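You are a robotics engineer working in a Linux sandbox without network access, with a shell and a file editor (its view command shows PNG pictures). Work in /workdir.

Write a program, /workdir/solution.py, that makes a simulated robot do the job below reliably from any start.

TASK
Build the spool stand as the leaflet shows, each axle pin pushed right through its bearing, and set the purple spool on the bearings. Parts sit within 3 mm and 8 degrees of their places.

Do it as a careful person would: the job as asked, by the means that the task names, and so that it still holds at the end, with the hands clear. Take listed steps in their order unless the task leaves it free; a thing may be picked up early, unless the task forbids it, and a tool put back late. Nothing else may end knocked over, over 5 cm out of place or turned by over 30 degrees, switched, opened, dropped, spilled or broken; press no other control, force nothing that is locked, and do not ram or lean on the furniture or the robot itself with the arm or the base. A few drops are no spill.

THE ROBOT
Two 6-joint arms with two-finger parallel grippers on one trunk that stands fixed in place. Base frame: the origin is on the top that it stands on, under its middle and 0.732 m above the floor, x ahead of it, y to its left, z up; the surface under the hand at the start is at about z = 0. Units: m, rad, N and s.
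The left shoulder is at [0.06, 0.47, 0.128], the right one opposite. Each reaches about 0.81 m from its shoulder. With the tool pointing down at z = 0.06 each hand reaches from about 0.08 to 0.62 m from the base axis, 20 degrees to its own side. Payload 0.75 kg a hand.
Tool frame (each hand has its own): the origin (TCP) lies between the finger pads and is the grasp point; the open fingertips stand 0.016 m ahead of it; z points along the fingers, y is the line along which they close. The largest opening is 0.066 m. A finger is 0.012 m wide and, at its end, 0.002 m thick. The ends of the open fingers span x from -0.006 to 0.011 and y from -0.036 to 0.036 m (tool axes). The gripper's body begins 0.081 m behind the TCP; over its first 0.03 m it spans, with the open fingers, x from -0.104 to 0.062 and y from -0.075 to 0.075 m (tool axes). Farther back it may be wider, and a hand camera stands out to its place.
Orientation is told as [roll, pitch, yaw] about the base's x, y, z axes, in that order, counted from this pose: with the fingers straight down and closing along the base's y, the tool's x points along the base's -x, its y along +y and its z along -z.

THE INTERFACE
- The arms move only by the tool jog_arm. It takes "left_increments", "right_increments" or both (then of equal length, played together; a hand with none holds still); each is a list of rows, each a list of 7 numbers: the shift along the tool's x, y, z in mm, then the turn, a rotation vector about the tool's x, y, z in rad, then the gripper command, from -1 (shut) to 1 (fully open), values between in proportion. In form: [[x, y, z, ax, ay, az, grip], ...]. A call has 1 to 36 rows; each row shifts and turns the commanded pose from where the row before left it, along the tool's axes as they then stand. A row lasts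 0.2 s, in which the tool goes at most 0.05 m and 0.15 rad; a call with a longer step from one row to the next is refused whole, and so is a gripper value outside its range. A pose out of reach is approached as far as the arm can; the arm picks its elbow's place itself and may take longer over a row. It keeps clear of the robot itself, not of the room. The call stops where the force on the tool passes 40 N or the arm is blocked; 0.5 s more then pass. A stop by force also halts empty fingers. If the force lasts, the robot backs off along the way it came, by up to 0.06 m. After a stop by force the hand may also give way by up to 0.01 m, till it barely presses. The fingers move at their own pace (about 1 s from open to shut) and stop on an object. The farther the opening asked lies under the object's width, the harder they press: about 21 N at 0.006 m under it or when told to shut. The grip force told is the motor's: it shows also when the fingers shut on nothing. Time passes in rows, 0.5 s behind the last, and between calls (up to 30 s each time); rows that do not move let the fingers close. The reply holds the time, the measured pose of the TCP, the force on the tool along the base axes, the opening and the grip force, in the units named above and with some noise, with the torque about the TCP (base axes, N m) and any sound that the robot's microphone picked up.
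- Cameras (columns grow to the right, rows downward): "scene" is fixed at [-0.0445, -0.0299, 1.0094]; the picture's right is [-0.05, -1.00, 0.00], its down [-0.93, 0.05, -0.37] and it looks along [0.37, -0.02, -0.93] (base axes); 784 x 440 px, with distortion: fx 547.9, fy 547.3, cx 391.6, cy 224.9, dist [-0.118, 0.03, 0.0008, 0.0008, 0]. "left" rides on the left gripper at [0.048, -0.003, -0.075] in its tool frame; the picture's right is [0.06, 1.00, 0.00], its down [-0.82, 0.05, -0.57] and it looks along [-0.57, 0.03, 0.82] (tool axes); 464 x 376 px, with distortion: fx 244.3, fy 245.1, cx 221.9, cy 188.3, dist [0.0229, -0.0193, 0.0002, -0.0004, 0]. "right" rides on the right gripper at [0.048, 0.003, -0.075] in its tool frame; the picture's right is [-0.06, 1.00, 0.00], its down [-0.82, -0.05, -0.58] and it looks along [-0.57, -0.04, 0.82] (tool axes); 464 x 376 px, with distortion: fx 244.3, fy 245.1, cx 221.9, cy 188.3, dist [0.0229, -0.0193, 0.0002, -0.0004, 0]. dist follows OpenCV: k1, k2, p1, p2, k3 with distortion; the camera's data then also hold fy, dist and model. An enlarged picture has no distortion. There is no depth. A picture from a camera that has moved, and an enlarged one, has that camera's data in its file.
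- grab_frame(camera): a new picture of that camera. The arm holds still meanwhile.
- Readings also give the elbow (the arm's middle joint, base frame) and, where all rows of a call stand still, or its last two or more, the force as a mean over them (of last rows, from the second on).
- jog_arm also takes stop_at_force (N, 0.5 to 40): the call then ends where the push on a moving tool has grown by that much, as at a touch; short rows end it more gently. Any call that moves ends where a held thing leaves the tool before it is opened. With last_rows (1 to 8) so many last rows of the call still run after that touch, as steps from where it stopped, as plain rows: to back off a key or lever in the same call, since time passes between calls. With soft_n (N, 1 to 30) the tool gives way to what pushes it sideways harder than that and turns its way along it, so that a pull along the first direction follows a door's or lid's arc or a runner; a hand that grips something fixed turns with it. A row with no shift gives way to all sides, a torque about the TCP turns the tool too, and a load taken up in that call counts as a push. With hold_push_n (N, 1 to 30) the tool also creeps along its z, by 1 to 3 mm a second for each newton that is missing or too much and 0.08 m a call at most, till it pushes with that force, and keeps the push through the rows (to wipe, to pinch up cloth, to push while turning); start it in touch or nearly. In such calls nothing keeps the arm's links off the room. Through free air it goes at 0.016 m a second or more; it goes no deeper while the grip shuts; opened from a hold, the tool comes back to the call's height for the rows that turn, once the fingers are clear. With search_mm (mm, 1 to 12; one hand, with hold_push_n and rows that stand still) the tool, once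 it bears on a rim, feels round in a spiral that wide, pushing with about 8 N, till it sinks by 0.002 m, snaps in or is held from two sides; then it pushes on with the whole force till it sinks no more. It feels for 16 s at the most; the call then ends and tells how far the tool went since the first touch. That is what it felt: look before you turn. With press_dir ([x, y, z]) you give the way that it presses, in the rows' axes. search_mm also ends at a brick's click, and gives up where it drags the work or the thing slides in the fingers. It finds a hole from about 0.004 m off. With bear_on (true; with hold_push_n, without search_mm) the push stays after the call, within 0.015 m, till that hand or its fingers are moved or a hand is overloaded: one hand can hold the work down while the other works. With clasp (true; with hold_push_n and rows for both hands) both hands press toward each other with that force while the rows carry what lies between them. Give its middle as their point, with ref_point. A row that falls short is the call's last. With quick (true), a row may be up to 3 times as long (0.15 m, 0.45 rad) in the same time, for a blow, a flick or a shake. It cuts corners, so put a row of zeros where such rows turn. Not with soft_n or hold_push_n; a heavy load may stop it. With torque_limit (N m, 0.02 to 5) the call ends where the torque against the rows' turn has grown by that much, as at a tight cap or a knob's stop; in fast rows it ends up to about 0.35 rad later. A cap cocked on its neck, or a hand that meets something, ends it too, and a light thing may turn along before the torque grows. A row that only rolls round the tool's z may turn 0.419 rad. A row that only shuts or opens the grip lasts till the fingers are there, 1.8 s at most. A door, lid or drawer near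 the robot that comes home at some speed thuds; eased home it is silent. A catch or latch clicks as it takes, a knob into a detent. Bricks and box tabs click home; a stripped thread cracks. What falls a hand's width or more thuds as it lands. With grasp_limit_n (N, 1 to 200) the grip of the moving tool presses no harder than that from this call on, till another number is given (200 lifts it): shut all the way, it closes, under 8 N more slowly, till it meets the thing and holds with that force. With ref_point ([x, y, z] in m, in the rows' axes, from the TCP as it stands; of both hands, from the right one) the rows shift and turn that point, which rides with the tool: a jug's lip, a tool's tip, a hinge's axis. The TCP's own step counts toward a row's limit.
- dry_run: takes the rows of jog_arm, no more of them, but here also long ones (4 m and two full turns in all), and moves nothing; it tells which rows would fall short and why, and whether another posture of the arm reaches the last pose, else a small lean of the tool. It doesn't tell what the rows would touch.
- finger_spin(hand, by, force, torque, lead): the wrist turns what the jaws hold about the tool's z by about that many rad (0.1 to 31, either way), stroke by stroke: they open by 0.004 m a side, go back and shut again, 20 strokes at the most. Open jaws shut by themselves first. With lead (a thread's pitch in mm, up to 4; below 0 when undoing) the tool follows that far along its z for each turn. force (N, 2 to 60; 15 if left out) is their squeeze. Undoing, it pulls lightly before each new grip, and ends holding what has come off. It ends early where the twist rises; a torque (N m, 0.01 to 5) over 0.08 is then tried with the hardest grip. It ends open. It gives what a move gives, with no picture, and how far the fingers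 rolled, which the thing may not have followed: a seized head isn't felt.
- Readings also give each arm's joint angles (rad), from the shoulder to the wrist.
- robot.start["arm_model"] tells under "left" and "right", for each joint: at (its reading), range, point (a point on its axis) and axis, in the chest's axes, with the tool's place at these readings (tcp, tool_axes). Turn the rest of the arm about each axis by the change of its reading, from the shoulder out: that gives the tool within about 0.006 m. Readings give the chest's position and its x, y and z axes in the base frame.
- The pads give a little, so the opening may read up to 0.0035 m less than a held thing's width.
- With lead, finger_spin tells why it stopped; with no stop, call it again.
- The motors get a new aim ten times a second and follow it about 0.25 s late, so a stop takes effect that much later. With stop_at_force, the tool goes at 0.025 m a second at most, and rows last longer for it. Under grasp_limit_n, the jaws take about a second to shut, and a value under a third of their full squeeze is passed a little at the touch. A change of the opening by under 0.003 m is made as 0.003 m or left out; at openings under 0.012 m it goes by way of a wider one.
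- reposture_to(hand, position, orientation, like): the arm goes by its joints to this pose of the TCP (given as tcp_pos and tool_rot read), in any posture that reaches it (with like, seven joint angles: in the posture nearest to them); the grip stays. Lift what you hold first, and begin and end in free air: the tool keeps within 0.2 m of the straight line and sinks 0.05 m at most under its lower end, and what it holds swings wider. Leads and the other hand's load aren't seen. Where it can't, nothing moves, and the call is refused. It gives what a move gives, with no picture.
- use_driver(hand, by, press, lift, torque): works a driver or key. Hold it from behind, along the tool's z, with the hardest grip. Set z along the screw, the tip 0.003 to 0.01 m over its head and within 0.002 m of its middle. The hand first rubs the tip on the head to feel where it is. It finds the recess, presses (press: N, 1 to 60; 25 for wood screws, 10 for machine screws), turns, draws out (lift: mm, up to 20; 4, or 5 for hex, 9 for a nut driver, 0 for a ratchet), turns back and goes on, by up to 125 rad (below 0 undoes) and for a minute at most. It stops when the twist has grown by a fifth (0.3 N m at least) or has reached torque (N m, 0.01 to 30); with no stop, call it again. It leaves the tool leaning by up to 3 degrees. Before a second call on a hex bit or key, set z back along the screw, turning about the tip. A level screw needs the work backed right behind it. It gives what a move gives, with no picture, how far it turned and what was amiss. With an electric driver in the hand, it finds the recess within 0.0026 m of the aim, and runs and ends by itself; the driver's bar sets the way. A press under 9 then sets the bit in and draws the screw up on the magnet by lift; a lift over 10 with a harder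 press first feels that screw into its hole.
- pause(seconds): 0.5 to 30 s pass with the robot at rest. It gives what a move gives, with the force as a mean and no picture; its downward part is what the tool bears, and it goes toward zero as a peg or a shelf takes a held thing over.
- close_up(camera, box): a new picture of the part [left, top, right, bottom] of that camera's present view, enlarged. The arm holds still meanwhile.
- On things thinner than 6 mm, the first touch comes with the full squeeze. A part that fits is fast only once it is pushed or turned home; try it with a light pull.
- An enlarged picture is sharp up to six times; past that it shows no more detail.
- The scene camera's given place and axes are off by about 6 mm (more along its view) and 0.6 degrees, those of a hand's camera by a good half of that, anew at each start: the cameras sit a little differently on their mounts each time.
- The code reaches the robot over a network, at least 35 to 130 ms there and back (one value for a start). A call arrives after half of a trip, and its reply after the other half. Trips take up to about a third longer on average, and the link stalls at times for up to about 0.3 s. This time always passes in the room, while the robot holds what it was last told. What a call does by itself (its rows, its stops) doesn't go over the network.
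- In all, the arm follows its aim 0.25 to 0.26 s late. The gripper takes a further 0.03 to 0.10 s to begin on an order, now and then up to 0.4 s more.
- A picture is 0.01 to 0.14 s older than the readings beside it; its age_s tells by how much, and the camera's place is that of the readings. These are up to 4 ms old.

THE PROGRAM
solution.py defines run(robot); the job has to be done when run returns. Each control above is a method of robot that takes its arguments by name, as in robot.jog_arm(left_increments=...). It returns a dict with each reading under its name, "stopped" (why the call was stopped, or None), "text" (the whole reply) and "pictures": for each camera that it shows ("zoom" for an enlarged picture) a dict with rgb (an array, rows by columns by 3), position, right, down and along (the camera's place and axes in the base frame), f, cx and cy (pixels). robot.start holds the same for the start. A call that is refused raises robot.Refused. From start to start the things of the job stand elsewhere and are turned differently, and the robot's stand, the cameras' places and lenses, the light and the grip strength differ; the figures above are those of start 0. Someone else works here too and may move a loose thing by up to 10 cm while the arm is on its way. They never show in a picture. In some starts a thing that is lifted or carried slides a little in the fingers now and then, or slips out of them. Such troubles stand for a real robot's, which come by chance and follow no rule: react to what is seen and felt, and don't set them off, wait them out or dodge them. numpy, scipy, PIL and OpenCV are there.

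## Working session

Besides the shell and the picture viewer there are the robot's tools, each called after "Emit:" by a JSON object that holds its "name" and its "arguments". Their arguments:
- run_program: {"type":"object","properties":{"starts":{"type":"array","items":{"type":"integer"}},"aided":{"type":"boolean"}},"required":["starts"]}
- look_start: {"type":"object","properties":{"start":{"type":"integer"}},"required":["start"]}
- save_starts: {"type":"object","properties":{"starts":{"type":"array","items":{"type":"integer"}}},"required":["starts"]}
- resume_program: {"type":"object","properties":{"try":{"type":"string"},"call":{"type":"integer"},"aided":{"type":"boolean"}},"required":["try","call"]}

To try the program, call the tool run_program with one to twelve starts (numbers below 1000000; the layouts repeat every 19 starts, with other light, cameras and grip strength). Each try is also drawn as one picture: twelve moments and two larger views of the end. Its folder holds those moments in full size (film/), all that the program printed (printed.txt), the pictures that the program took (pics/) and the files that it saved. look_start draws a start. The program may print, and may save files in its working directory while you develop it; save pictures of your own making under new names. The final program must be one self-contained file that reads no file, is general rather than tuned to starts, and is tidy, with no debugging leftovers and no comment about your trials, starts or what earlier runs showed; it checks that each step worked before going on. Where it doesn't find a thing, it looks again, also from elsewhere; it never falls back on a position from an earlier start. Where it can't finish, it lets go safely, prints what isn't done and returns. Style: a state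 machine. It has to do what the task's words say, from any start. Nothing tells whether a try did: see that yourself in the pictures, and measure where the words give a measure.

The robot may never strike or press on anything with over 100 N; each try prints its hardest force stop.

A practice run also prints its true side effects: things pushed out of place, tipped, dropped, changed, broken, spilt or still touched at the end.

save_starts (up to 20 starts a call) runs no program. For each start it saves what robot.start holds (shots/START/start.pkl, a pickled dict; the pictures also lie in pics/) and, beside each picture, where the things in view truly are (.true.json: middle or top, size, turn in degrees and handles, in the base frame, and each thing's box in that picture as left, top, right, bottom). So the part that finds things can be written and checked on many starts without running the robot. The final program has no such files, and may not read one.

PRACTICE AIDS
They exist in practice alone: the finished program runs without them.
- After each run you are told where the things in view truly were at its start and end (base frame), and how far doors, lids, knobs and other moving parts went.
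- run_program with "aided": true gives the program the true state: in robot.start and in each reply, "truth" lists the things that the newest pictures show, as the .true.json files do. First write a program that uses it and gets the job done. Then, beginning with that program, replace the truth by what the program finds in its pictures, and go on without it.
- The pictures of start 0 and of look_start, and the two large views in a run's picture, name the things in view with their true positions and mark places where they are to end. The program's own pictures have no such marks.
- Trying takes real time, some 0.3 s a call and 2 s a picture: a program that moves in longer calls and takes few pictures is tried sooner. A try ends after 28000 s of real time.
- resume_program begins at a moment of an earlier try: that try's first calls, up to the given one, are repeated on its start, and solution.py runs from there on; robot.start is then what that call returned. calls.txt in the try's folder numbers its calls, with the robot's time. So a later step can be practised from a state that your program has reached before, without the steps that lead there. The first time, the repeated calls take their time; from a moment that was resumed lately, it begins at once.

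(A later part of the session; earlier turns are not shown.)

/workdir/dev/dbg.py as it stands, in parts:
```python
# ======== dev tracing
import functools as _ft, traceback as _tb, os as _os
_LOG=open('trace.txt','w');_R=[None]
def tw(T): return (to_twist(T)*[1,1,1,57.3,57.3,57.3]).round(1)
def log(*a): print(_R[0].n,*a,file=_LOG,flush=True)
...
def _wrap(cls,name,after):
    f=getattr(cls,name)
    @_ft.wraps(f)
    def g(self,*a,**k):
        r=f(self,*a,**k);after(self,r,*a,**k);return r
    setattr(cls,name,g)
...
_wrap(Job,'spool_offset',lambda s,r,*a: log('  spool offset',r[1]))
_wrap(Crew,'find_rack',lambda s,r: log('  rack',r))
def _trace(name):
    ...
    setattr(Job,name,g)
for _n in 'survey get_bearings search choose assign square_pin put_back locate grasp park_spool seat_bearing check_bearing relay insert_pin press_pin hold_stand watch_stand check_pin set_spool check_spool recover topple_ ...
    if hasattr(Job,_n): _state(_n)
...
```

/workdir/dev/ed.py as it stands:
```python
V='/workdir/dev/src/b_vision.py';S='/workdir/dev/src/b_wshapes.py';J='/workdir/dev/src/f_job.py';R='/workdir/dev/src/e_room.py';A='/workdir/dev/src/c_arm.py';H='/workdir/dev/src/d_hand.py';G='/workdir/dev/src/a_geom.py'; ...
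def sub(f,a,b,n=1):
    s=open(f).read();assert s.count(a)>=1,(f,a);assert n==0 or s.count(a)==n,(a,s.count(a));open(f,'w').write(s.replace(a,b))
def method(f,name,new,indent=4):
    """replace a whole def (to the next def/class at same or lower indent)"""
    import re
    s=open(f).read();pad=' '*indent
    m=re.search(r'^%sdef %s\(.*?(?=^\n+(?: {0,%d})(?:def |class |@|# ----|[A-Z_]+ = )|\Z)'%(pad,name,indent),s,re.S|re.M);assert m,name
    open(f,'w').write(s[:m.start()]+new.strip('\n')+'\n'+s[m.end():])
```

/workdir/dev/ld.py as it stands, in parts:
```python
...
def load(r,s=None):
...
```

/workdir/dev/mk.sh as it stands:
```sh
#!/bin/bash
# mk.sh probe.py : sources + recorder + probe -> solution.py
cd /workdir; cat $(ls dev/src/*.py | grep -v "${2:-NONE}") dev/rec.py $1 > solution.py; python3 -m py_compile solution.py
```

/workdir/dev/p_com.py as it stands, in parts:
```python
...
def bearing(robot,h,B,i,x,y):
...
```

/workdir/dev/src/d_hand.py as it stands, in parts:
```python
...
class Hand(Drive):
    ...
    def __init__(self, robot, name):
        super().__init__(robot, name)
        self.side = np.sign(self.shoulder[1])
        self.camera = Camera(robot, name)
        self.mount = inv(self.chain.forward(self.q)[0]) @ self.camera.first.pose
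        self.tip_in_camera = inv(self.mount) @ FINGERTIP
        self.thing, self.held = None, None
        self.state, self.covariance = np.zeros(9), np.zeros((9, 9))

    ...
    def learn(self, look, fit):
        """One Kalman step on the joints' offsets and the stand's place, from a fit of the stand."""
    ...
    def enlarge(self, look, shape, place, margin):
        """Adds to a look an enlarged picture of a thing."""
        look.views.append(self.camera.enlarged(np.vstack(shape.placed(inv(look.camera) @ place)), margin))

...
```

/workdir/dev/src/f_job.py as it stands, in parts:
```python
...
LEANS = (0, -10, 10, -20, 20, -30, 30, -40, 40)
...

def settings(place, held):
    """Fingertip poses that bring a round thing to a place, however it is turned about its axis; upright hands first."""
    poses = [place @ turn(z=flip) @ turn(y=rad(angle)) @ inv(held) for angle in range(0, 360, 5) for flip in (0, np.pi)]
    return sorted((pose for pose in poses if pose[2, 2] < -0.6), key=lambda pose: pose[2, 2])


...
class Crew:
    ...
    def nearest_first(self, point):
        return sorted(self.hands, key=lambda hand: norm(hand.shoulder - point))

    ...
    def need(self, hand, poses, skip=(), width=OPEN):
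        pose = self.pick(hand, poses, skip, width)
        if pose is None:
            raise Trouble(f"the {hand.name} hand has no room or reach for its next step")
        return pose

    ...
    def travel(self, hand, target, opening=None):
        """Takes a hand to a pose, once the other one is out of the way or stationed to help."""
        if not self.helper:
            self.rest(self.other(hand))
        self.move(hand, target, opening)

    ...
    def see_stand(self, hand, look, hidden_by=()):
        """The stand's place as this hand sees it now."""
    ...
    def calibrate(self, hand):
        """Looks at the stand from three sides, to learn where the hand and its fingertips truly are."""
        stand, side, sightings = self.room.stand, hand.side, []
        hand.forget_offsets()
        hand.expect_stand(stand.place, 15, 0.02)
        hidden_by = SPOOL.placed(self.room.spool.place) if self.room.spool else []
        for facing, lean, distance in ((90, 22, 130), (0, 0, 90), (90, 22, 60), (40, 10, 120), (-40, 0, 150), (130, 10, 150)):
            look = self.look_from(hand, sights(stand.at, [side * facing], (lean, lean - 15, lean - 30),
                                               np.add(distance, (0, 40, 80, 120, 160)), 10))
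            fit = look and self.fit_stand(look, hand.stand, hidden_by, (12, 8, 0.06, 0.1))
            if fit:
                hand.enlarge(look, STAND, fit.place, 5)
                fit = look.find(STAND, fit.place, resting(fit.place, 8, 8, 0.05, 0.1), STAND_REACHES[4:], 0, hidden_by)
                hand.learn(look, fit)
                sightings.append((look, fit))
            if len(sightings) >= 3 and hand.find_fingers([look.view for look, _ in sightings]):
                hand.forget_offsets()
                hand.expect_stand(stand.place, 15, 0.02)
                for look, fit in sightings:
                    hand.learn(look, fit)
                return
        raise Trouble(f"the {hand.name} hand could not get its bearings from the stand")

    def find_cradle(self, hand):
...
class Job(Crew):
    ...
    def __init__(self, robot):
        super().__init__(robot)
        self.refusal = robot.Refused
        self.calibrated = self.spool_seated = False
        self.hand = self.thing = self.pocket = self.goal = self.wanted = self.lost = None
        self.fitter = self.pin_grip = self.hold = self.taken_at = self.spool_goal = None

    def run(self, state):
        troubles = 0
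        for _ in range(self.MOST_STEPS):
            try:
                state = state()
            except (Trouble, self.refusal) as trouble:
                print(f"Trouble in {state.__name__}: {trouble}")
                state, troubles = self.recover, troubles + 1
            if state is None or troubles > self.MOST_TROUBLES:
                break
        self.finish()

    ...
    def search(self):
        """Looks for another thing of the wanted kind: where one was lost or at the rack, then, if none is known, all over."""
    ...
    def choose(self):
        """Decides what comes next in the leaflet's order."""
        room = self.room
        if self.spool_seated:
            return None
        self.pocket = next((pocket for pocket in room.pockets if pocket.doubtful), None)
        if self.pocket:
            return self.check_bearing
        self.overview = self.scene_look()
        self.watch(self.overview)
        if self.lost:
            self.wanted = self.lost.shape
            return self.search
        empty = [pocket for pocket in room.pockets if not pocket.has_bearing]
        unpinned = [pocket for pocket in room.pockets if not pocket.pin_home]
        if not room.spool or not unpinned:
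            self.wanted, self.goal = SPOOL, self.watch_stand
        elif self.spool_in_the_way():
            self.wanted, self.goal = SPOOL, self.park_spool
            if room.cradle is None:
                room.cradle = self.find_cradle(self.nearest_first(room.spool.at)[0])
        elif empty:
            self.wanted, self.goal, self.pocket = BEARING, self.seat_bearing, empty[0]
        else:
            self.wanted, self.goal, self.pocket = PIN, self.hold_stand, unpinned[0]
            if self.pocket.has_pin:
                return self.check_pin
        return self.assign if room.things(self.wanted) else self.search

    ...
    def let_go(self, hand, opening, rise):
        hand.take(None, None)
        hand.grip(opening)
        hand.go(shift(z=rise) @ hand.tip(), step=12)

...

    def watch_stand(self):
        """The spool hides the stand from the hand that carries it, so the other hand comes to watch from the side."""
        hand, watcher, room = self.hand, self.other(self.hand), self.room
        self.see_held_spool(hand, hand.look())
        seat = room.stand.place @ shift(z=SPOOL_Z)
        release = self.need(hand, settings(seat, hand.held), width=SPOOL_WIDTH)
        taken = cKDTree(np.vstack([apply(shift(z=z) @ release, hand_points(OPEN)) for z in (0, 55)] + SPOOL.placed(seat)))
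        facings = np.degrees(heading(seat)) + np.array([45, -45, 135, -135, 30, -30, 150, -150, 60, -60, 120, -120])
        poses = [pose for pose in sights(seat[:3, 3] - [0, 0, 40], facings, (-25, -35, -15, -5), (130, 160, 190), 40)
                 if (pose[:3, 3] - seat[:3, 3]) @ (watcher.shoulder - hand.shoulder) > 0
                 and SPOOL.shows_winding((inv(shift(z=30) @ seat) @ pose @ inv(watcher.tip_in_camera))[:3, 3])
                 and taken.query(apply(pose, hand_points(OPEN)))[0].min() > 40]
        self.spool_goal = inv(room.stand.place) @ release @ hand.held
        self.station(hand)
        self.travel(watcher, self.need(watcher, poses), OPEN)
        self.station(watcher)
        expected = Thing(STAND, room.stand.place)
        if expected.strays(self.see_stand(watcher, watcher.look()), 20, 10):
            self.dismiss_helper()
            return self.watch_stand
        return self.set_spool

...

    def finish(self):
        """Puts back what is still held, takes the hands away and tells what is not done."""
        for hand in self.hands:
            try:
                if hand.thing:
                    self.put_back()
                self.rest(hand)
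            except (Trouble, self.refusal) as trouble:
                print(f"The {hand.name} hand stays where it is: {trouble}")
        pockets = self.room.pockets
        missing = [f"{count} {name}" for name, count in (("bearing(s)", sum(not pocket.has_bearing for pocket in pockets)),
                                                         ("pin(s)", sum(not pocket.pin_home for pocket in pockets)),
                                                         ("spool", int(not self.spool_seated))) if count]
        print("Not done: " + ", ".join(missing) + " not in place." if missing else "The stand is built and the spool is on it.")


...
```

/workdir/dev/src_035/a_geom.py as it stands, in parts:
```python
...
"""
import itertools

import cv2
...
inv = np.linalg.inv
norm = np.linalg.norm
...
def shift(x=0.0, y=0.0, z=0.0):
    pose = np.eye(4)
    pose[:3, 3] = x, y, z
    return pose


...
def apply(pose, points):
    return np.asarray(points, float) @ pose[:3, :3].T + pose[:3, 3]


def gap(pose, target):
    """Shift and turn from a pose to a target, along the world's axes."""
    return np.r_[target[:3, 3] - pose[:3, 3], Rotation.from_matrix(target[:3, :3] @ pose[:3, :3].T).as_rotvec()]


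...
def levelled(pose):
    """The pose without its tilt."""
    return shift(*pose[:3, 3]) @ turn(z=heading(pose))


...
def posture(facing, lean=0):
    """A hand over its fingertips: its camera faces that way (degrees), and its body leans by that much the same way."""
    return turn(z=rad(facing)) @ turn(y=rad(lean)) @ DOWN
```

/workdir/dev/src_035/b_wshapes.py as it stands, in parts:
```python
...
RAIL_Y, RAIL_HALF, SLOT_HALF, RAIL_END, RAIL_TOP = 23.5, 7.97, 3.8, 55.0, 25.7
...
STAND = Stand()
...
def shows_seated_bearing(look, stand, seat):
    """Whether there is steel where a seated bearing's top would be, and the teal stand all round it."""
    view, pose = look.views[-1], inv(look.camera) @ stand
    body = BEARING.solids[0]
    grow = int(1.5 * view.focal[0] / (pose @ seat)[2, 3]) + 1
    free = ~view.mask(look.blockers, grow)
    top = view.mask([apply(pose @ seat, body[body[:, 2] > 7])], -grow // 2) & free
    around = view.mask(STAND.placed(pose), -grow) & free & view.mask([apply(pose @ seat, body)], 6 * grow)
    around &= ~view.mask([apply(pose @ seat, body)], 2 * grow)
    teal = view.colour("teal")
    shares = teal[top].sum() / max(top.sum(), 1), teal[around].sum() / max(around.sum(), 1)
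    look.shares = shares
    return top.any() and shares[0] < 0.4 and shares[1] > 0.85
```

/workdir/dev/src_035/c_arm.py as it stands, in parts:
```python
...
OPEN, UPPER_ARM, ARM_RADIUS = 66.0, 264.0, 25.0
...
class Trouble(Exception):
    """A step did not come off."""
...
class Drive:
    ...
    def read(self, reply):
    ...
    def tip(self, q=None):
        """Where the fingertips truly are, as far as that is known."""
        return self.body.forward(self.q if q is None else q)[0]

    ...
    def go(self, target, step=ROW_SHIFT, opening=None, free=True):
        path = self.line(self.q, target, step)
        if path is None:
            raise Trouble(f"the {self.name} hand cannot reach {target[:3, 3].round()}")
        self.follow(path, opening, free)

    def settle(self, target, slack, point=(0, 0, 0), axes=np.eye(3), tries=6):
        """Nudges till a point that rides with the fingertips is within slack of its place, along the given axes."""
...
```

View /workdir/runs/040_start80/film.png

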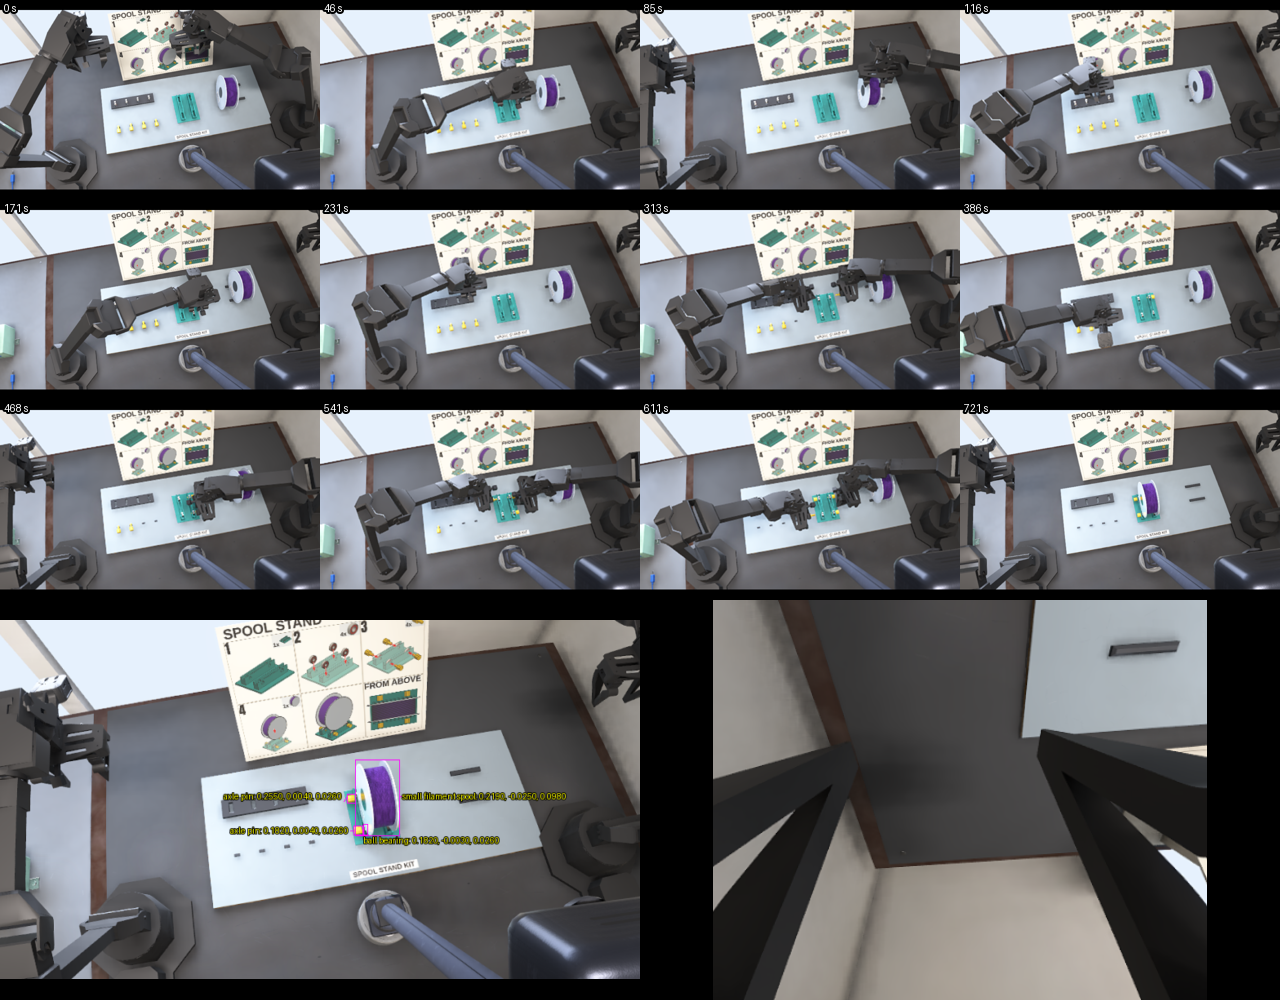

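```bash
cd /workdir; export OMP_NUM_THREADS=1; f=$(ls shots/100/pics/*scene*.true.json | head -1); python -c "
import json,sys
d=json.load(open('$f'))
for t in (d if isinstance(d,list) else d.get('things',d)):
    if 'pin' not in str(t)[:40] and 'bearing' not in str(t)[:40]: print(t)
"; cat > dev/t_drift.py <<'E'
# stand place as seen by each hand, at the states of a run
import sys,re,glob,numpy as np
for d in sorted(glob.glob(f'/workdir/runs/{sys.argv[1]}_*'))[:int(sys.argv[2]) if len(sys.argv)>2 else 99]:
    out=[];state='';hand=''
    for l in open(d+'/trace.txt'):
        w=l.split()
        if len(w)>2 and w[1].isupper() and w[1]!='!!': state,hand=w[1],w[2]
        m=re.search(r'find stand (\S+) (\d+) at \[(.*?)\]',l)
        if m and int(m[2])>150 and state in('HOLD_STAND','INSERT_PIN','CHECK_PIN'):
            v=np.array(m[3].split(),float);out.append((state[0],v[0],v[1],v[5]))
    s='';last=None
    for i,o in enumerate(out):
        if o[0]!='I' or out[i-1][0]!='I' or out[(i+1)%len(out)][0]!='I': s+=f' {o[0]}{o[1]-out[0][1]:+.1f},{o[2]-out[0][2]:+.1f}'+(' |' if o[0]=='C' else '')
    print(d[-3:],s)
E
python dev/t_drift.py 040
```

```text
{'name': 'small filament spool', 'centre': [0.348, -0.339, 0.079], 'size': [0.05, 0.14, 0.14], 'yaw': 66.0, 'tilt': 6, 'foot_top_z': [0.002, 0.155], 'box': [516, 349, 600, 413]}
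{'name': 'stand base', 'centre': [0.315, -0.025, 0.022], 'size': [0.096, 0.124, 0.026], 'yaw': -90.0, 'tilt': 0, 'foot_top_z': [0.009, 0.035], 'box': [349, 249, 432, 330]}
{'name': 'stand kit board', 'centre': [0.325, -0.025, 0.009], 'size': [0.7, 0.29, 0.017], 'yaw': -90.0, 'tilt': 0, 'foot_top_z': [0.0, 0.017], 'box': [211, 129, 597, 433]}
{'name': 'spool stand leaflet', 'centre': [0.595, 0.07, 0.133], 'size': [0.42, 0.193, 0.265], 'yaw': -89.0, 'tilt': 0, 'foot_top_z': [0.0, 0.265], 'box': [338, -2, 591, 255]}
t74  H+0.0,+0.0 I+1.9,+2.9 I+2.7,+4.5 C+3.2,+4.3 | H-0.4,-1.2 I+3.6,+4.4 I+3.1,+4.4 C+3.6,+4.4 | H+2.9,+6.5 I+0.5,-0.2 I+0.9,-0.5 C+2.4,-0.9 | H+3.2,+4.8 I+0.2,-2.3 I+0.6,-2.3 C+2.3,-2.5 |
t75  H+0.0,+0.0 I-0.2,+1.0 I+0.2,+0.9 C+1.8,+1.5 | H+0.2,-0.7 I+0.3,+1.7 I+0.8,+1.7 C+2.7,+2.0 | H+0.8,+1.7 I+0.3,+0.4 I+0.4,+0.3 C+2.6,-0.1 | H+1.2,+1.2 I+0.2,-1.0 I+0.5,-1.8 C+2.7,-2.1 |
t76  H+0.0,+0.0 I+0.7,-0.2 I+0.9,+1.0 C+1.4,+1.1 | H+0.7,+1.0 I+2.2,+0.7 I+2.4,+1.5 C+3.0,+1.5 | H+2.0,+2.1 I+2.1,+1.7 I+1.7,+1.4 C+3.0,+0.6 | H+2.7,+1.2 I+2.6,+1.2 I+3.7,+1.0 C+3.7,+0.5 |
t77  H+0.0,+0.0 I+0.1,+2.4 I+0.6,+2.6 C+2.7,+2.0 | H+0.9,-1.6 I+0.9,+3.7 I+1.4,+3.9 C+3.6,+3.6 | H+1.2,+3.8 I+0.5,+0.9 I+1.0,+0.6 C+2.0,-0.4 | H+1.3,+2.7 I+0.6,-1.2 I+1.1,-2.8 C+2.3,-3.1 |
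t78  H+0.0,+0.0 I+1.0,-1.2 I+1.2,-0.4 C+1.4,+0.2 | H+0.3,+1.4 I+0.7,-0.4 I+1.0,+0.0 C+1.2,+0.8 | H+0.3,+0.7 I-0.6,+2.3 I+0.1,+1.0 C-0.1,+0.2 | H+1.3,-1.2 I+0.1,+1.2 I+0.6,+0.6 C-0.1,-0.6 |
t79  H+0.0,+0.0 I+0.4,+0.8 I+1.3,+1.3 C+1.5,+1.6 | H+0.1,-1.4 I+2.5,+0.9 I+2.7,+1.2 C+3.5,+2.4 | H+2.5,+2.1 I+1.3,-0.2 I+2.1,-1.5 C+2.7,-1.0 | H+4.1,+1.6 I+2.2,-1.3 I+3.3,-2.0 C+2.6,-2.5 |
t80  H+0.0,+0.0 I-1.7,+1.8 I-0.9,+1.9 C+0.4,+2.2 | H+0.9,+1.2 I-0.4,+0.8 I+0.3,+0.9 C+2.3,+1.3 | H-0.1,+1.0 I+2.1,-0.6 I+1.7,-1.4 C+2.2,-2.4 | H+0.5,-1.4 I+2.4,-1.0 I+2.9,-1.5 C+3.1,-2.6 |
t81  H+0.0,+0.0 I-0.9,+1.1 I-0.8,+1.0 C+0.5,+1.5 | H+0.7,+0.0 I-0.1,+0.2 I+0.0,+0.4 C+1.2,+0.4 | H+0.1,+1.0 I+1.0,-0.9 I+0.8,-1.7 C+0.5,-2.2 | H-0.5,-1.4 I+0.3,-2.0 I+0.7,-3.0 C+0.8,-3.2 |
t82  H+0.0,+0.0 I+2.0,+1.6 I+2.1,+2.2 C+2.1,+2.4 | H+0.0,-0.5 I+2.5,+0.8 I+2.6,+0.8 C+3.5,+0.8 | H+2.4,+0.8 I+1.3,-1.1 I+1.6,-1.4 C+2.8,-1.8 | H+2.9,+0.0 I+1.6,-2.4 I+2.4,-2.7 C+3.3,-2.2 |
t83  H+0.0,+0.0 I+1.2,+1.6 I+0.8,+2.3 C+1.2,+3.2 | H+0.4,+1.2 I+1.6,+2.0 I+2.7,+2.3 C+2.4,+3.8 | H+1.9,+4.0 I+1.4,+2.4 I+1.3,+2.0 C+2.0,+1.9 | H+2.0,+2.8 I+1.2,+1.6 I+1.6,+1.2 C+2.1,+1.1 |
t84  H+0.0,+0.0 I+0.6,+0.4 I+1.0,+0.9 C+1.8,+1.6 | H+0.3,-0.4 I+2.2,-0.1 I+2.7,+0.0 C+3.5,+0.8 | H+2.3,+0.5 I+1.5,-0.8 I+2.2,-1.1 C+2.6,-1.6 | H+3.1,-1.2 I+2.1,-2.2 I+2.6,-3.2 C+3.1,-3.4 |
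t85  H+0.0,+0.0 I-1.0,+1.8 I-0.4,+2.2 C+0.2,+2.7 | H-0.1,+0.9 I+0.1,+2.8 I+0.5,+3.1 C+1.8,+3.2 | H+0.3,+2.6 I+1.2,+0.4 I+1.2,+0.3 C+1.6,+0.1 | H+0.6,+2.7 I+1.4,+1.2 I+2.0,+0.8 C+2.2,+0.8 |
```

```bash
cd /workdir; export OMP_NUM_THREADS=1; cp -r dev/src dev/src_040; cat > /tmp/e.py <<'E'
import sys;sys.path.insert(0,'/workdir/dev')
from ed import *
sub(H,'''        self.thing, self.held = None, None
        self.state,''','''        self.thing = self.held = self.first_sight = None
        self.state,''')
sub(J,'''                for look, fit in sightings:
                    hand.learn(look, fit)
                return
''','''                for look, fit in sightings:
                    hand.learn(look, fit)
                hand.first_sight = look.q, fit.pose
                return
''')
sub(J,'''def settings(place, held):''','''def rail_grips(side):
    """Fingertip poses, in the stand's frame, that take it by the middle of a rail; that on the given side first."""
    return [shift(0, way * RAIL_Y, RAIL_TOP - 9) @ posture(facing, lean) for lean in LEANS[:5] for way in (side, -side) for facing in (0, 180)]


def settings(place, held):''')
sub(J,'''        self.fitter = self.pin_grip = self.hold = self.taken_at = self.spool_goal = None
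''','''        self.fitter = self.pin_grip = self.hold = self.taken_at = self.spool_goal = self.way_back = None
        self.stand_checks = 4
''')
sub(J,'''        if not room.spool or not unpinned:
''','''        if room.spool and not unpinned and self.stand_checks:
            return self.check_stand
        if not room.spool or not unpinned:
''')
sub(J,'''    def watch_stand(self):''','''    def check_stand(self):
        """Measures how far the pushes have shifted the stand, by a look from where it was seen before them."""
        hand = self.hand = self.nearest_first(self.room.stand.at)[0]
        q, pose = hand.first_sight
        self.stand_checks -= 1
        self.travel(hand, self.need(hand, [hand.tip(q)]), OPEN)
        look = hand.look()
        hand.enlarge(look, STAND, self.room.stand.place, 5)
        seen = self.see_stand(hand, look)
        self.way_back = levelled(inv(seen) @ hand.tip(q) @ inv(hand.tip_in_camera) @ pose)
        self.way_back[2, 3] = 0
        off = max(norm((self.way_back @ pocket.seat - pocket.seat)[:3, 3]) for pocket in self.room.pockets)
        if self.stand_checks and 1.5 < off < 25:
            return self.slide_stand
        self.stand_checks = 0
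        return self.choose

    def slide_stand(self):
        """Takes the stand by a rail and slides it back to its place."""
        hand, stand = self.hand, self.room.stand
        side = np.sign(apply(inv(stand.place), hand.shoulder)[1])
        grip = inv(stand.place) @ self.need(hand, [stand.place @ grip for grip in rail_grips(side)], [stand], 30)
        self.travel(hand, shift(z=22) @ stand.place @ grip, 30)
        seen = self.see_stand(hand, hand.look())
        hand.go(seen @ grip, step=6)
        if not hand.settle(seen @ grip, [1, 1, 2]) and gap(hand.tip(), seen @ grip)[2] < -4:
            raise Trouble("the fingers did not get down beside the rail")
        hand.grip(0)
        grip = shift(x=(inv(seen) @ hand.tip() - grip)[0, 3]) @ grip
        hand.settle(seen @ self.way_back @ grip, [0.5, 0.5, 2])
        self.let_go(hand, 30, 22)
        return self.check_stand

    def watch_stand(self):''')
sub(D,"watch_stand check_pin","watch_stand check_stand slide_stand check_pin")
sub(D,"_wrap(Crew,'find_rack'","_wrap(Job,'check_stand',lambda s,r: log('  way back',tw(s.way_back)))\n_wrap(Crew,'find_rack'")
E
python /tmp/e.py; dev/mk.sh dev/dbg.py
```

```text
(no output)
```

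Emit:
{"name": "run_program", "arguments": {"starts": [86,87,88,89]}}

```text
start 86: the program ran to its end; ended at 783 s after 498 calls; force stops 0; side effects: none; picture: runs/041_start86/film.png
truly, at the start (base frame, m): ball bearing middle [0.333, 0.315, 0.02], turned 0.0 degrees; axle pin middle [0.221, 0.315, 0.017], turned -90.0 degrees; ball bearing middle [0.333, 0.267, 0.02], turned 0.0 degrees; axle pin middle [0.221, 0.263, 0.017], turned -90.0 degrees; ball bearing middle [0.333, 0.219, 0.02], turned 0.0 degrees; axle pin middle [0.221, 0.211, 0.017], turned -90.0 degrees; ball bearing middle [0.333, 0.171, 0.02], turned 0.0 degrees; axle pin middle [0.221, 0.159, 0.017], turned -90.0 degrees; small filament spool middle [0.274, -0.1, 0.079], turned 104.0 degrees; stand base middle [0.265, 0.025, 0.022], turned -90.0 degrees; stand kit board middle [0.275, 0.025, 0.009], turned -90.0 degrees; spool stand leaflet middle [0.543, 0.042, 0.133], turned -92.0 degrees
truly, at the end (base frame, m): axle pin middle [0.228, 0.056, 0.026], turned -180.0 degrees; ball bearing middle [0.228, 0.049, 0.026], turned -179.0 degrees; axle pin middle [0.301, 0.056, 0.026], turned -180.0 degrees; ball bearing middle [0.301, 0.003, 0.026], turned 1.0 degrees; axle pin middle [0.228, -0.005, 0.026], turned 0.0 degrees; ball bearing middle [0.301, 0.049, 0.026], turned 0.0 degrees; axle pin middle [0.301, -0.004, 0.026], turned 1.0 degrees; small filament spool middle [0.264, 0.027, 0.098], turned -90.0 degrees
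The stand is built and the spool is on it.
calls 498

start 87: the program ran to its end; ended at 786 s after 476 calls; force stops 0; side effects: none; picture: runs/041_start87/film.png
truly, at the start (base frame, m): ball bearing middle [0.433, 0.265, 0.02], turned 0.0 degrees; axle pin middle [0.321, 0.265, 0.017], turned -90.0 degrees; ball bearing middle [0.433, 0.217, 0.02], turned 0.0 degrees; axle pin middle [0.321, 0.213, 0.017], turned -90.0 degrees; ball bearing middle [0.433, 0.169, 0.02], turned 0.0 degrees; axle pin middle [0.321, 0.161, 0.017], turned -90.0 degrees; ball bearing middle [0.434, 0.121, 0.02], turned 0.0 degrees; axle pin middle [0.321, 0.109, 0.017], turned -90.0 degrees; small filament spool middle [0.477, -0.122, 0.079], turned 174.0 degrees; stand base middle [0.365, -0.025, 0.022], turned -90.0 degrees; stand kit board middle [0.375, -0.025, 0.009], turned -90.0 degrees; spool stand leaflet middle [0.637, -0.024, 0.133], turned -90.0 degrees
truly, at the end (base frame, m): ball bearing middle [0.328, -0.002, 0.026], turned 0.0 degrees; axle pin middle [0.328, 0.005, 0.026], turned -180.0 degrees; ball bearing middle [0.401, -0.001, 0.026], turned 0.0 degrees; axle pin middle [0.401, 0.005, 0.026], turned -180.0 degrees; axle pin middle [0.329, -0.055, 0.026], turned 0.0 degrees; axle pin middle [0.401, -0.055, 0.026], turned 0.0 degrees; small filament spool middle [0.365, -0.026, 0.098], turned -90.0 degrees
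The stand is built and the spool is on it.
calls 476

start 88: the program ran to its end; ended at 644 s after 417 calls; force stops 0; side effects: none; picture: runs/041_start88/film.png
truly, at the start (base frame, m): ball bearing middle [0.283, 0.265, 0.02], turned 0.0 degrees; axle pin middle [0.171, 0.265, 0.017], turned -90.0 degrees; ball bearing middle [0.283, 0.217, 0.02], turned 0.0 degrees; axle pin middle [0.171, 0.213, 0.017], turned -90.0 degrees; ball bearing middle [0.283, 0.169, 0.02], turned 0.0 degrees; axle pin middle [0.171, 0.161, 0.017], turned -90.0 degrees; ball bearing middle [0.284, 0.121, 0.02], turned 0.0 degrees; axle pin middle [0.171, 0.109, 0.017], turned -90.0 degrees; small filament spool middle [0.194, -0.322, 0.079], turned -170.0 degrees; spool stand leaflet middle [0.498, -0.042, 0.133], turned -89.0 degrees; stand base middle [0.215, -0.025, 0.022], turned -90.0 degrees; stand kit board middle [0.225, -0.025, 0.009], turned -90.0 degrees
truly, at the end (base frame, m): ball bearing middle [0.179, -0.001, 0.026], turned 3.0 degrees; axle pin middle [0.179, 0.006, 0.026], turned 180.0 degrees; ball bearing middle [0.252, -0.001, 0.026], turned 0.0 degrees; axle pin middle [0.252, 0.006, 0.026], turned 180.0 degrees; ball bearing middle [0.179, -0.049, 0.026], turned 0.0 degrees; axle pin middle [0.179, -0.055, 0.026], turned 0.0 degrees; axle pin middle [0.252, -0.055, 0.026], turned 0.0 degrees; small filament spool middle [0.215, -0.026, 0.098], turned -90.0 degrees
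The stand is built and the spool is on it.
calls 417

start 89: the program ran to its end; ended at 774 s after 486 calls; force stops 0; side effects: none; picture: runs/041_start89/film.png
truly, at the start (base frame, m): ball bearing middle [0.434, 0.265, 0.02], turned 0.0 degrees; axle pin middle [0.321, 0.265, 0.017], turned -90.0 degrees; ball bearing middle [0.434, 0.217, 0.02], turned 0.0 degrees; axle pin middle [0.321, 0.213, 0.017], turned -90.0 degrees; ball bearing middle [0.434, 0.169, 0.02], turned 0.0 degrees; axle pin middle [0.321, 0.161, 0.017], turned -90.0 degrees; ball bearing middle [0.434, 0.121, 0.02], turned 0.0 degrees; axle pin middle [0.321, 0.109, 0.017], turned -90.0 degrees; small filament spool middle [0.408, -0.193, 0.079], turned -153.0 degrees; stand base middle [0.365, -0.025, 0.022], turned -90.0 degrees; stand kit board middle [0.375, -0.025, 0.009], turned -90.0 degrees; spool stand leaflet middle [0.647, 0.028, 0.133], turned -91.0 degrees
truly, at the end (base frame, m): ball bearing middle [0.329, -0.001, 0.026], turned 2.0 degrees; axle pin middle [0.402, 0.006, 0.026], turned 180.0 degrees; ball bearing middle [0.402, -0.001, 0.026], turned 179.0 degrees; axle pin middle [0.329, 0.006, 0.026], turned -180.0 degrees; axle pin middle [0.329, -0.055, 0.026], turned 0.0 degrees; axle pin middle [0.402, -0.055, 0.026], turned 0.0 degrees; small filament spool middle [0.365, -0.026, 0.098], turned 90.0 degrees
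The stand is built and the spool is on it.
calls 486
```

```bash
cd /workdir; for s in 86 87 88 89; do echo == $s; sed -n '/CHECK_STAND/,/LOCATE/p' runs/041_start$s/trace.txt | grep "way back\|settle\|grip\|_STAND " | grep -v WATCH | cut -c1-90 | tr -s ' '; grep "spool offset" runs/041_start$s/trace.txt | tr -s ' ' | paste -sd' '; done
```

```text
== 86
436 CHECK_STAND left t 
441 way back [-2.6 6.2 0. 0. 0. 1.3]
441 SLIDE_STAND left t 
445 settle True [ 0.8 -1. -1.2 -0.1 0.2 0. ] q [1.1 0.51 1.47 0.04 1.16 1.15]
446 grip 0 -> 15.1
452 settle False [ 0.4 -1. -2.4 0. 0. -0.1] q [1.1 0.49 1.5 0.04 1.14 1.17]
453 grip 30 -> 30.2
454 CHECK_STAND left t 709.4
458 way back [ 0.4 -0.5 0. 0. 0. -0.2]
478 spool offset [-1.1 -2.63 30.65] 484 spool offset [-0.05 -0.83 12.5 ] 489 spool offset [-1.21 0.77 1.14] 495 spool offset [-0.11 0.95 -0.57]
== 87
400 CHECK_STAND right t 
405 way back [-1.5 4.4 0. 0. 0. -0.1]
405 SLIDE_STAND right t 
409 settle True [ 0.3 0.1 -0.1 -0. -0.1 0. ] q [0.92 0.66 1.2 0.05 1.28 0.9 ]
410 grip 0 -> 15.4
416 settle False [-1.1 0.2 -0. -0.8 0.2 0.1] q [0.92 0.66 1.2 0.06 1.26 0.9 ]
417 grip 30 -> 30.2
418 CHECK_STAND right t 698.9
422 way back [-1.4 0.2 0. 0. 0. 0.3]
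422 SLIDE_STAND right t 
427 settle True [-0.8 -0.7 0. -0.5 0. -0. ] q [0.92 0.67 1.18 0.05 1.28 0.91]
428 grip 0 -> 15.4
432 settle True [ 0. -0.3 -0.1 -0.5 -0.3 -0.1] q [0.92 0.67 1.18 0.06 1.28 0.9 ]
433 grip 30 -> 30.2
434 CHECK_STAND right t 720.8
438 way back [0.1 0.3 0. 0. 0. 0. ]
457 spool offset [ 0.43 -1.13 26.05] 462 spool offset [-0.08 -1.14 11.59] 467 spool offset [-0.19 -1.08 0.73] 473 spool offset [-0.48 -0.39 -0.01]
== 88
354 CHECK_STAND left t 
359 way back [-1. -5.4 0. 0. 0. -1.6]
359 SLIDE_STAND right t 
365 settle True [ 0.2 0.3 0.7 0.4 0.1 -0.3] q [ 1.22 0.48 1.53 -0.05 1.16 1.22]
366 grip 0 -> 15.3
371 settle True [-0.4 -0.4 -1. 1.3 0. 0.1] q [ 1.22 0.47 1.54 -0.06 1.18 1.25]
372 grip 30 -> 30.3
373 CHECK_STAND right t 581.5
377 way back [-0.7 -0.7 0. 0. 0. 0.2]
395 spool offset [-0.74 -0.84 31.2 ] 403 spool offset [ 0.92 -1.11 16.84] 408 spool offset [ 0.56 -0.93 1.08] 414 spool offset [-0.29 -0.66 -0.3 ]
== 89
417 CHECK_STAND left t 
422 way back [-5.4 -1.9 0. 0. 0. -0.9]
422 SLIDE_STAND right t 
427 settle True [-0.8 -0.7 1.2 -0.3 -0.3 -0.3] q [0.92 0.7 1.13 0.02 1.32 0.9 ]
428 grip 0 -> 15.4
429 settle True [-0.4 -0.1 1.3 -0.4 -1. -0.1] q [0.92 0.69 1.15 0.03 1.31 0.92]
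430 grip 30 -> 30.4
431 CHECK_STAND right t 695.4
435 way back [-0.5 -0. 0. 0. 0. -0. ]
454 spool offset [ 1.3 -2. 25.76] 464 spool offset [ 0.94 -1.84 14.35] 472 spool offset [ 0.68 -0.29 12.02] 477 spool offset [ 0.08 -1.51 -0.08] 483 spool offset [-0.21 -1.47 -0.36]
```

```bash
cd /workdir; python dev/t_drift.py 041; for s in 86 88; do grep "calibrated\|agreed" runs/041_start$s/trace.txt; grep "find stand" runs/041_start$s/trace.txt | awk '$5>150' | sed 's/moved.*//' | tr -s ' ' | sed 's/find stand //' | sed -n '1,14p' | cut -c1-60| paste -sd'|'; sed -n '/CHECK_STAND/,/LOCATE/p' runs/041_start$s/trace.txt | grep "find stand" | cut -c1-80; done
```

```text
t86  H+0.0,+0.0 I+0.4,-0.3 I+1.4,-0.6 C+2.1,-1.0 | H+1.0,-2.2 I+2.0,-3.3 I+1.7,-3.1 C+2.6,-4.2 | H+0.5,-2.9 I+1.7,-4.9 I+2.0,-5.8 C+2.1,-6.3 | H+2.3,-5.6 I+1.8,-6.1 I+1.9,-6.9 C+2.1,-7.4 |
t87  H+0.0,+0.0 I-1.6,+0.4 I-0.9,+1.0 C+0.0,+1.6 | H-0.2,+0.2 I-0.8,+0.8 I-0.1,+0.9 C+1.0,+1.0 | H-0.9,+0.5 I+0.5,-1.5 I+1.1,-2.3 C+0.7,-3.3 | H-1.0,-1.4 I+1.0,-2.8 I+1.4,-3.4 C+0.5,-1.4 |
t88  H+0.0,+0.0 I-2.0,+2.1 I-2.2,+1.9 C-1.2,+2.8 | H+0.2,+0.7 I-1.6,+1.8 I-1.8,+2.0 C-0.6,+2.4 | H-2.8,+2.9 I-0.3,+1.6 I-0.4,+1.7 C-1.0,+1.0 | H-1.1,+3.4 I+0.7,+2.9 I+1.4,+2.9 C-0.3,+1.9 |
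t89  H+0.0,+0.0 I+1.3,-0.1 I+1.7,+0.5 C+2.5,+1.3 | H+0.7,-1.0 I+2.2,+0.7 I+3.1,+1.1 C+3.7,+1.0 | H+2.9,+1.0 I+2.7,+1.4 I+3.1,+1.9 C+5.0,+2.0 | H+4.7,+1.6 I+3.9,+1.3 I+5.0,+0.9 C+5.7,+1.0 |
17   calibrated right [ 15.   3.  -8. -20.  -2.  -6.] [263.7  25.1   9.    0.    0.   -0.3]
30   calibrated left [ 16.   1.  -3. -41.  11. -46.] [263.2  26.9   9.    0.    0.    0.3]
30   agreed left [ 19.   1.  -3. -41.  11. -47.] [261.6  26.1   9.    0.    0.    0.1]
30   agreed right [ 20.   3.  -9. -20.  -2.  -6.] [261.6  26.1   9.    0.    0.   -0. ]
8 0.95 600 at [259.4 23.6 2. 0.1 1.9 -1.4] |9 0.96 1455 at [259.6 23.6 1.6 0.4 1.4 -1.4] |12 1.0 607 at [268.8 15.5 11.5 -0.7 -0.1 -0.7] |13 1.0 1446 at [268.8 15.7 11.7 -0.6 -0.1 -0.6] |16 0.92 580 at [253.8 28.1 8.8 0.7 -0.3 -0.9] |17 0.93 1445 at [254. 27.9 9. 0.6 -0.4 -0.9] |21 1.0 565 at [260.2 22.1 11.9 -1.2 2.7 4.3] |22 0.95 1464 at [259.9 22.3 12.3 -1. 2.4 4.4] |25 0.97 549 at [261.2 25.2 8. -0.9 -0.4 0.5] |26 0.99 1439 at [261.4 25.4 8.1 -0.7 -0.5 0.5] |29 0.96 543 at [258.7 26.4 8.5 0.8 -0.5 0.4] |30 0.97 1291 at [258.6 26.2 9. 0.3 0.1 0.6] |82 1.0 340 at [261.8 25.4 9.5 0.1 0.2 0.1] |94 1.0 371 at [262.5 24.4 9.2 0.2 0. -0.1] 
441    find stand 0.98 1136 at [264.2  19.5   9.2  -0.2  -0.1  -1.4] moved [ 0.4
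444    find stand 0.99 365 at [265.   18.7   8.9   0.    0.1  -1.5] moved [ 0.9 
458    find stand 0.95 1088 at [261.4  26.3   8.6  -0.3  -0.    0.2] moved [-3.8
17   calibrated right [  1.  -1. -12.  45. -10. -18.] [214.6 -19.5   9.    0.    0.   -0.4]
30   calibrated left [ -3. -10.  -6.  28.  26.  66.] [209.4 -26.5   9.    0.    0.   -0.1]
30   agreed left [-20. -12.  -4.  30.  27.  53.] [217.4 -23.2   9.    0.    0.    0.1]
30   agreed right [ -8.  -4.  -7.  47. -10. -29.] [217.5 -21.9   9.    0.    0.   -0.2]
8 0.95 596 at [222.8 -32.3 3.6 -1.9 -1.5 -0.4] |9 0.88 1460 at [223.1 -32.5 4. -2. -1.6 -0.4] |12 0.99 561 at [211.1 -19.9 9.6 -0.4 0.1 -0.5] |13 1.0 1370 at [211.2 -19.7 9.8 -0.2 0. -0.4] |16 0.94 546 at [214.9 -20.6 9.1 -0.3 -0.1 -0.5] |17 0.94 1246 at [215.1 -20.7 9.2 -0.4 -0.4 -0.5] |21 1.0 594 at [215.6 -27.1 6.5 0.2 -3. -4.1] |22 0.91 1478 at [215.5 -27. 6.6 0.4 -3.3 -4.1] |25 0.96 569 at [212.5 -23.7 6.8 -0.2 0.5 -1.2] |26 0.95 1382 at [212.6 -23.5 7. 0. 0.3 -1.2] |29 0.92 543 at [208.3 -26. 7.8 0.5 -0.3 -0.3] |30 0.94 1266 at [208.5 -26.2 8.4 0.1 0.1 -0.2] |53 0.99 364 at [217.6 -22.7 10.2 0.2 0.3 0. ] |64 1.0 408 at [218.4 -23.1 9.7 0.2 0.3 0. ] 
359    find stand 0.84 1074 at [218.2 -16.2   9.    0.2  -0.1   1.3] moved [-0.2
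362    find stand 0.94 348 at [219.4 -15.7   9.2  -0.4   0.    1.3] moved [ 1.3 
377    find stand 0.95 1096 at [218.  -21.    8.9   0.2  -0.1  -0.5] moved [-1.6
```

```bash
cd /workdir; export OMP_NUM_THREADS=1; cat > /tmp/e.py <<'E'
import sys;sys.path.insert(0,'/workdir/dev')
from ed import *
sub(S,'''    shares = teal[top].sum() / max(top.sum(), 1), teal[around].sum() / max(around.sum(), 1)
    look.shares = shares
    return top.any() and shares[0] < 0.4 and shares[1] > 0.85''','''    return top.any() and around.any() and teal[top].mean() < 0.4 and teal[around].mean() > 0.85''')
sub(J,'''        self.refusal = robot.Refused
''','''        self.mishaps = (Trouble, robot.Refused, np.linalg.LinAlgError, cv2.error)
''')
sub(J,'except (Trouble, self.refusal) as trouble:\n                print(f"Trouble in','except self.mishaps as trouble:\n                print(f"Trouble in')
method(J,'finish','''
    def finish(self):
        """Sets down what is still held, takes the hands away and tells what is not done."""
        steps = [self.dismiss_helper] + [self.put_back for hand in self.hands if hand.thing]
        for step in steps + [functools.partial(self.rest, hand) for hand in self.hands]:
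            try:
                step()
            except self.mishaps as trouble:
                print(f"Trouble in clearing up: {trouble}")
        pockets = self.room.pockets
        counts = {"bearing(s)": sum(not pocket.has_bearing for pocket in pockets),
                  "pin(s)": sum(not pocket.pin_home for pocket in pockets), "spool": int(not self.spool_seated)}
        missing = ", ".join(f"{count} {name}" for name, count in counts.items() if count)
        print(f"Not done: {missing} not in place." if missing else "The stand is built and the spool is on it.")
''')
sub(G,'import itertools\n','import functools\nimport itertools\n')
E
python /tmp/e.py; cat dev/src/*.py > /tmp/all.py; cat > dev/lint.py <<'E'
import ast,sys,collections,re
s=open(sys.argv[1]).read();t=ast.parse(s)
use=collections.Counter();defs=[]
for n in ast.walk(t):
    if isinstance(n,ast.Name): (use.update([n.id]) if isinstance(n.ctx,ast.Load) else None)
    if isinstance(n,ast.Attribute): (use.update([n.attr]) if isinstance(n.ctx,ast.Load) else defs.append((n.attr,n.lineno)))
    if isinstance(n,(ast.FunctionDef,ast.ClassDef)): defs.append((n.name,n.lineno))
for n in t.body:
    if isinstance(n,ast.Assign): defs+=[(m.id,m.lineno) for x in n.targets for m in ast.walk(x) if isinstance(m,ast.Name)]
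print('unused',[(d,l) for d,l in defs if not use[d] and not d.startswith('__')])
for f in ast.walk(t):
    if isinstance(f,ast.FunctionDef):
        names=[m for m in ast.walk(f) if isinstance(m,ast.Name)];ld={m.id for m in names if isinstance(m.ctx,ast.Load)}
        un={m.id for m in names if isinstance(m.ctx,ast.Store)}|{a.arg for a in f.args.args}
        if un-ld-{'_','self'}: print('local',f.name,un-ld-{'_','self'})
L=s.split('\n');print(len(L),'lines; >130:',[(i+1,len(l)) for i,l in enumerate(L) if len(l)>130]);print('>120:',sum(len(l)>120 for l in L))
print('blank runs',[s[:m.start()].count('\n')+1 for m in re.finditer(r'\n{4,}',s)])
E
python dev/lint.py /tmp/all.py
```

```text
unused []
local parts {'eye'}
2062 lines; >130: [(446, 133), (465, 131), (541, 134), (668, 133), (1112, 134), (1196, 136), (1204, 143), (1322, 131), (1488, 131), (1520, 133), (1641, 132), (1665, 148), (1727, 137)]
>120: 56
blank runs [370, 925]
```

```bash
cd /workdir; for n in 446 465 541 668 1112 1196 1204 1322 1488 1520 1641 1665 1727; do sed -n "${n}p" /tmp/all.py; done
```

```text
        """The brightness as a logarithm, or the share of a colour, at a grid of points of the world; nan where they are not seen."""
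    return cv2.filter2D(np.nan_to_num(evidence).astype(np.float32), -1, stencil.astype(np.float32), borderType=cv2.BORDER_CONSTANT)
            ends = (np.array([[-RAIL_END + 0.2, low + 0.2, 0], [RAIL_END - 0.2, high - 0.2, RAIL_TOP - 0.8]])[:, None] - points) / way
    """The light kit board on the darker table, most likely with the teal stand in its middle: its score, and the pose of its top."""
        """How near points come to the robot's post and shoulders, the wall, the leaflet, a helping hand, or a thing and its berth."""
    poses = [shift(x * end, -40.5 * side, PLATE_TOP + 1.5) @ turn(x=side * rad(away), y=-end * rad(along)) @ posture(facing - side * 90)
    return [shift(0, way * RAIL_Y, RAIL_TOP - 9) @ posture(facing, lean) for lean in LEANS[:5] for way in (side, -side) for facing in (0, 180)]
        self.helper, self.room.helper = hand, cKDTree(np.vstack([apply(hand.tip(), hand_points(hand.width))] + hand.load_solids()))
        """Notes the stand and the spool where a look shows them, unless that is about where they are known or were seen before."""
        points = np.array(sorted((point for point in points if room.level(point) is not None), key=lambda point: norm(point - near)))
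                    thing.place = levelled(unrolled(fit.place)) if tilt < 0.1 else unrolled(fit.place) if tilt < 0.95 else fit.place
            fit = hand.look().closer(hand.camera, thing.at, 20).find(thing.shape, thing.place, [4, 4, 4, 0.05, 0.05, 0.05], [3, 2, 1.5, 1, 0.7], 10)
        pose = self.pick(hand, (stand.place @ over_walls(pose, width) for pose in settings(self.pocket.seat, held)), [stand], width + 12)
```

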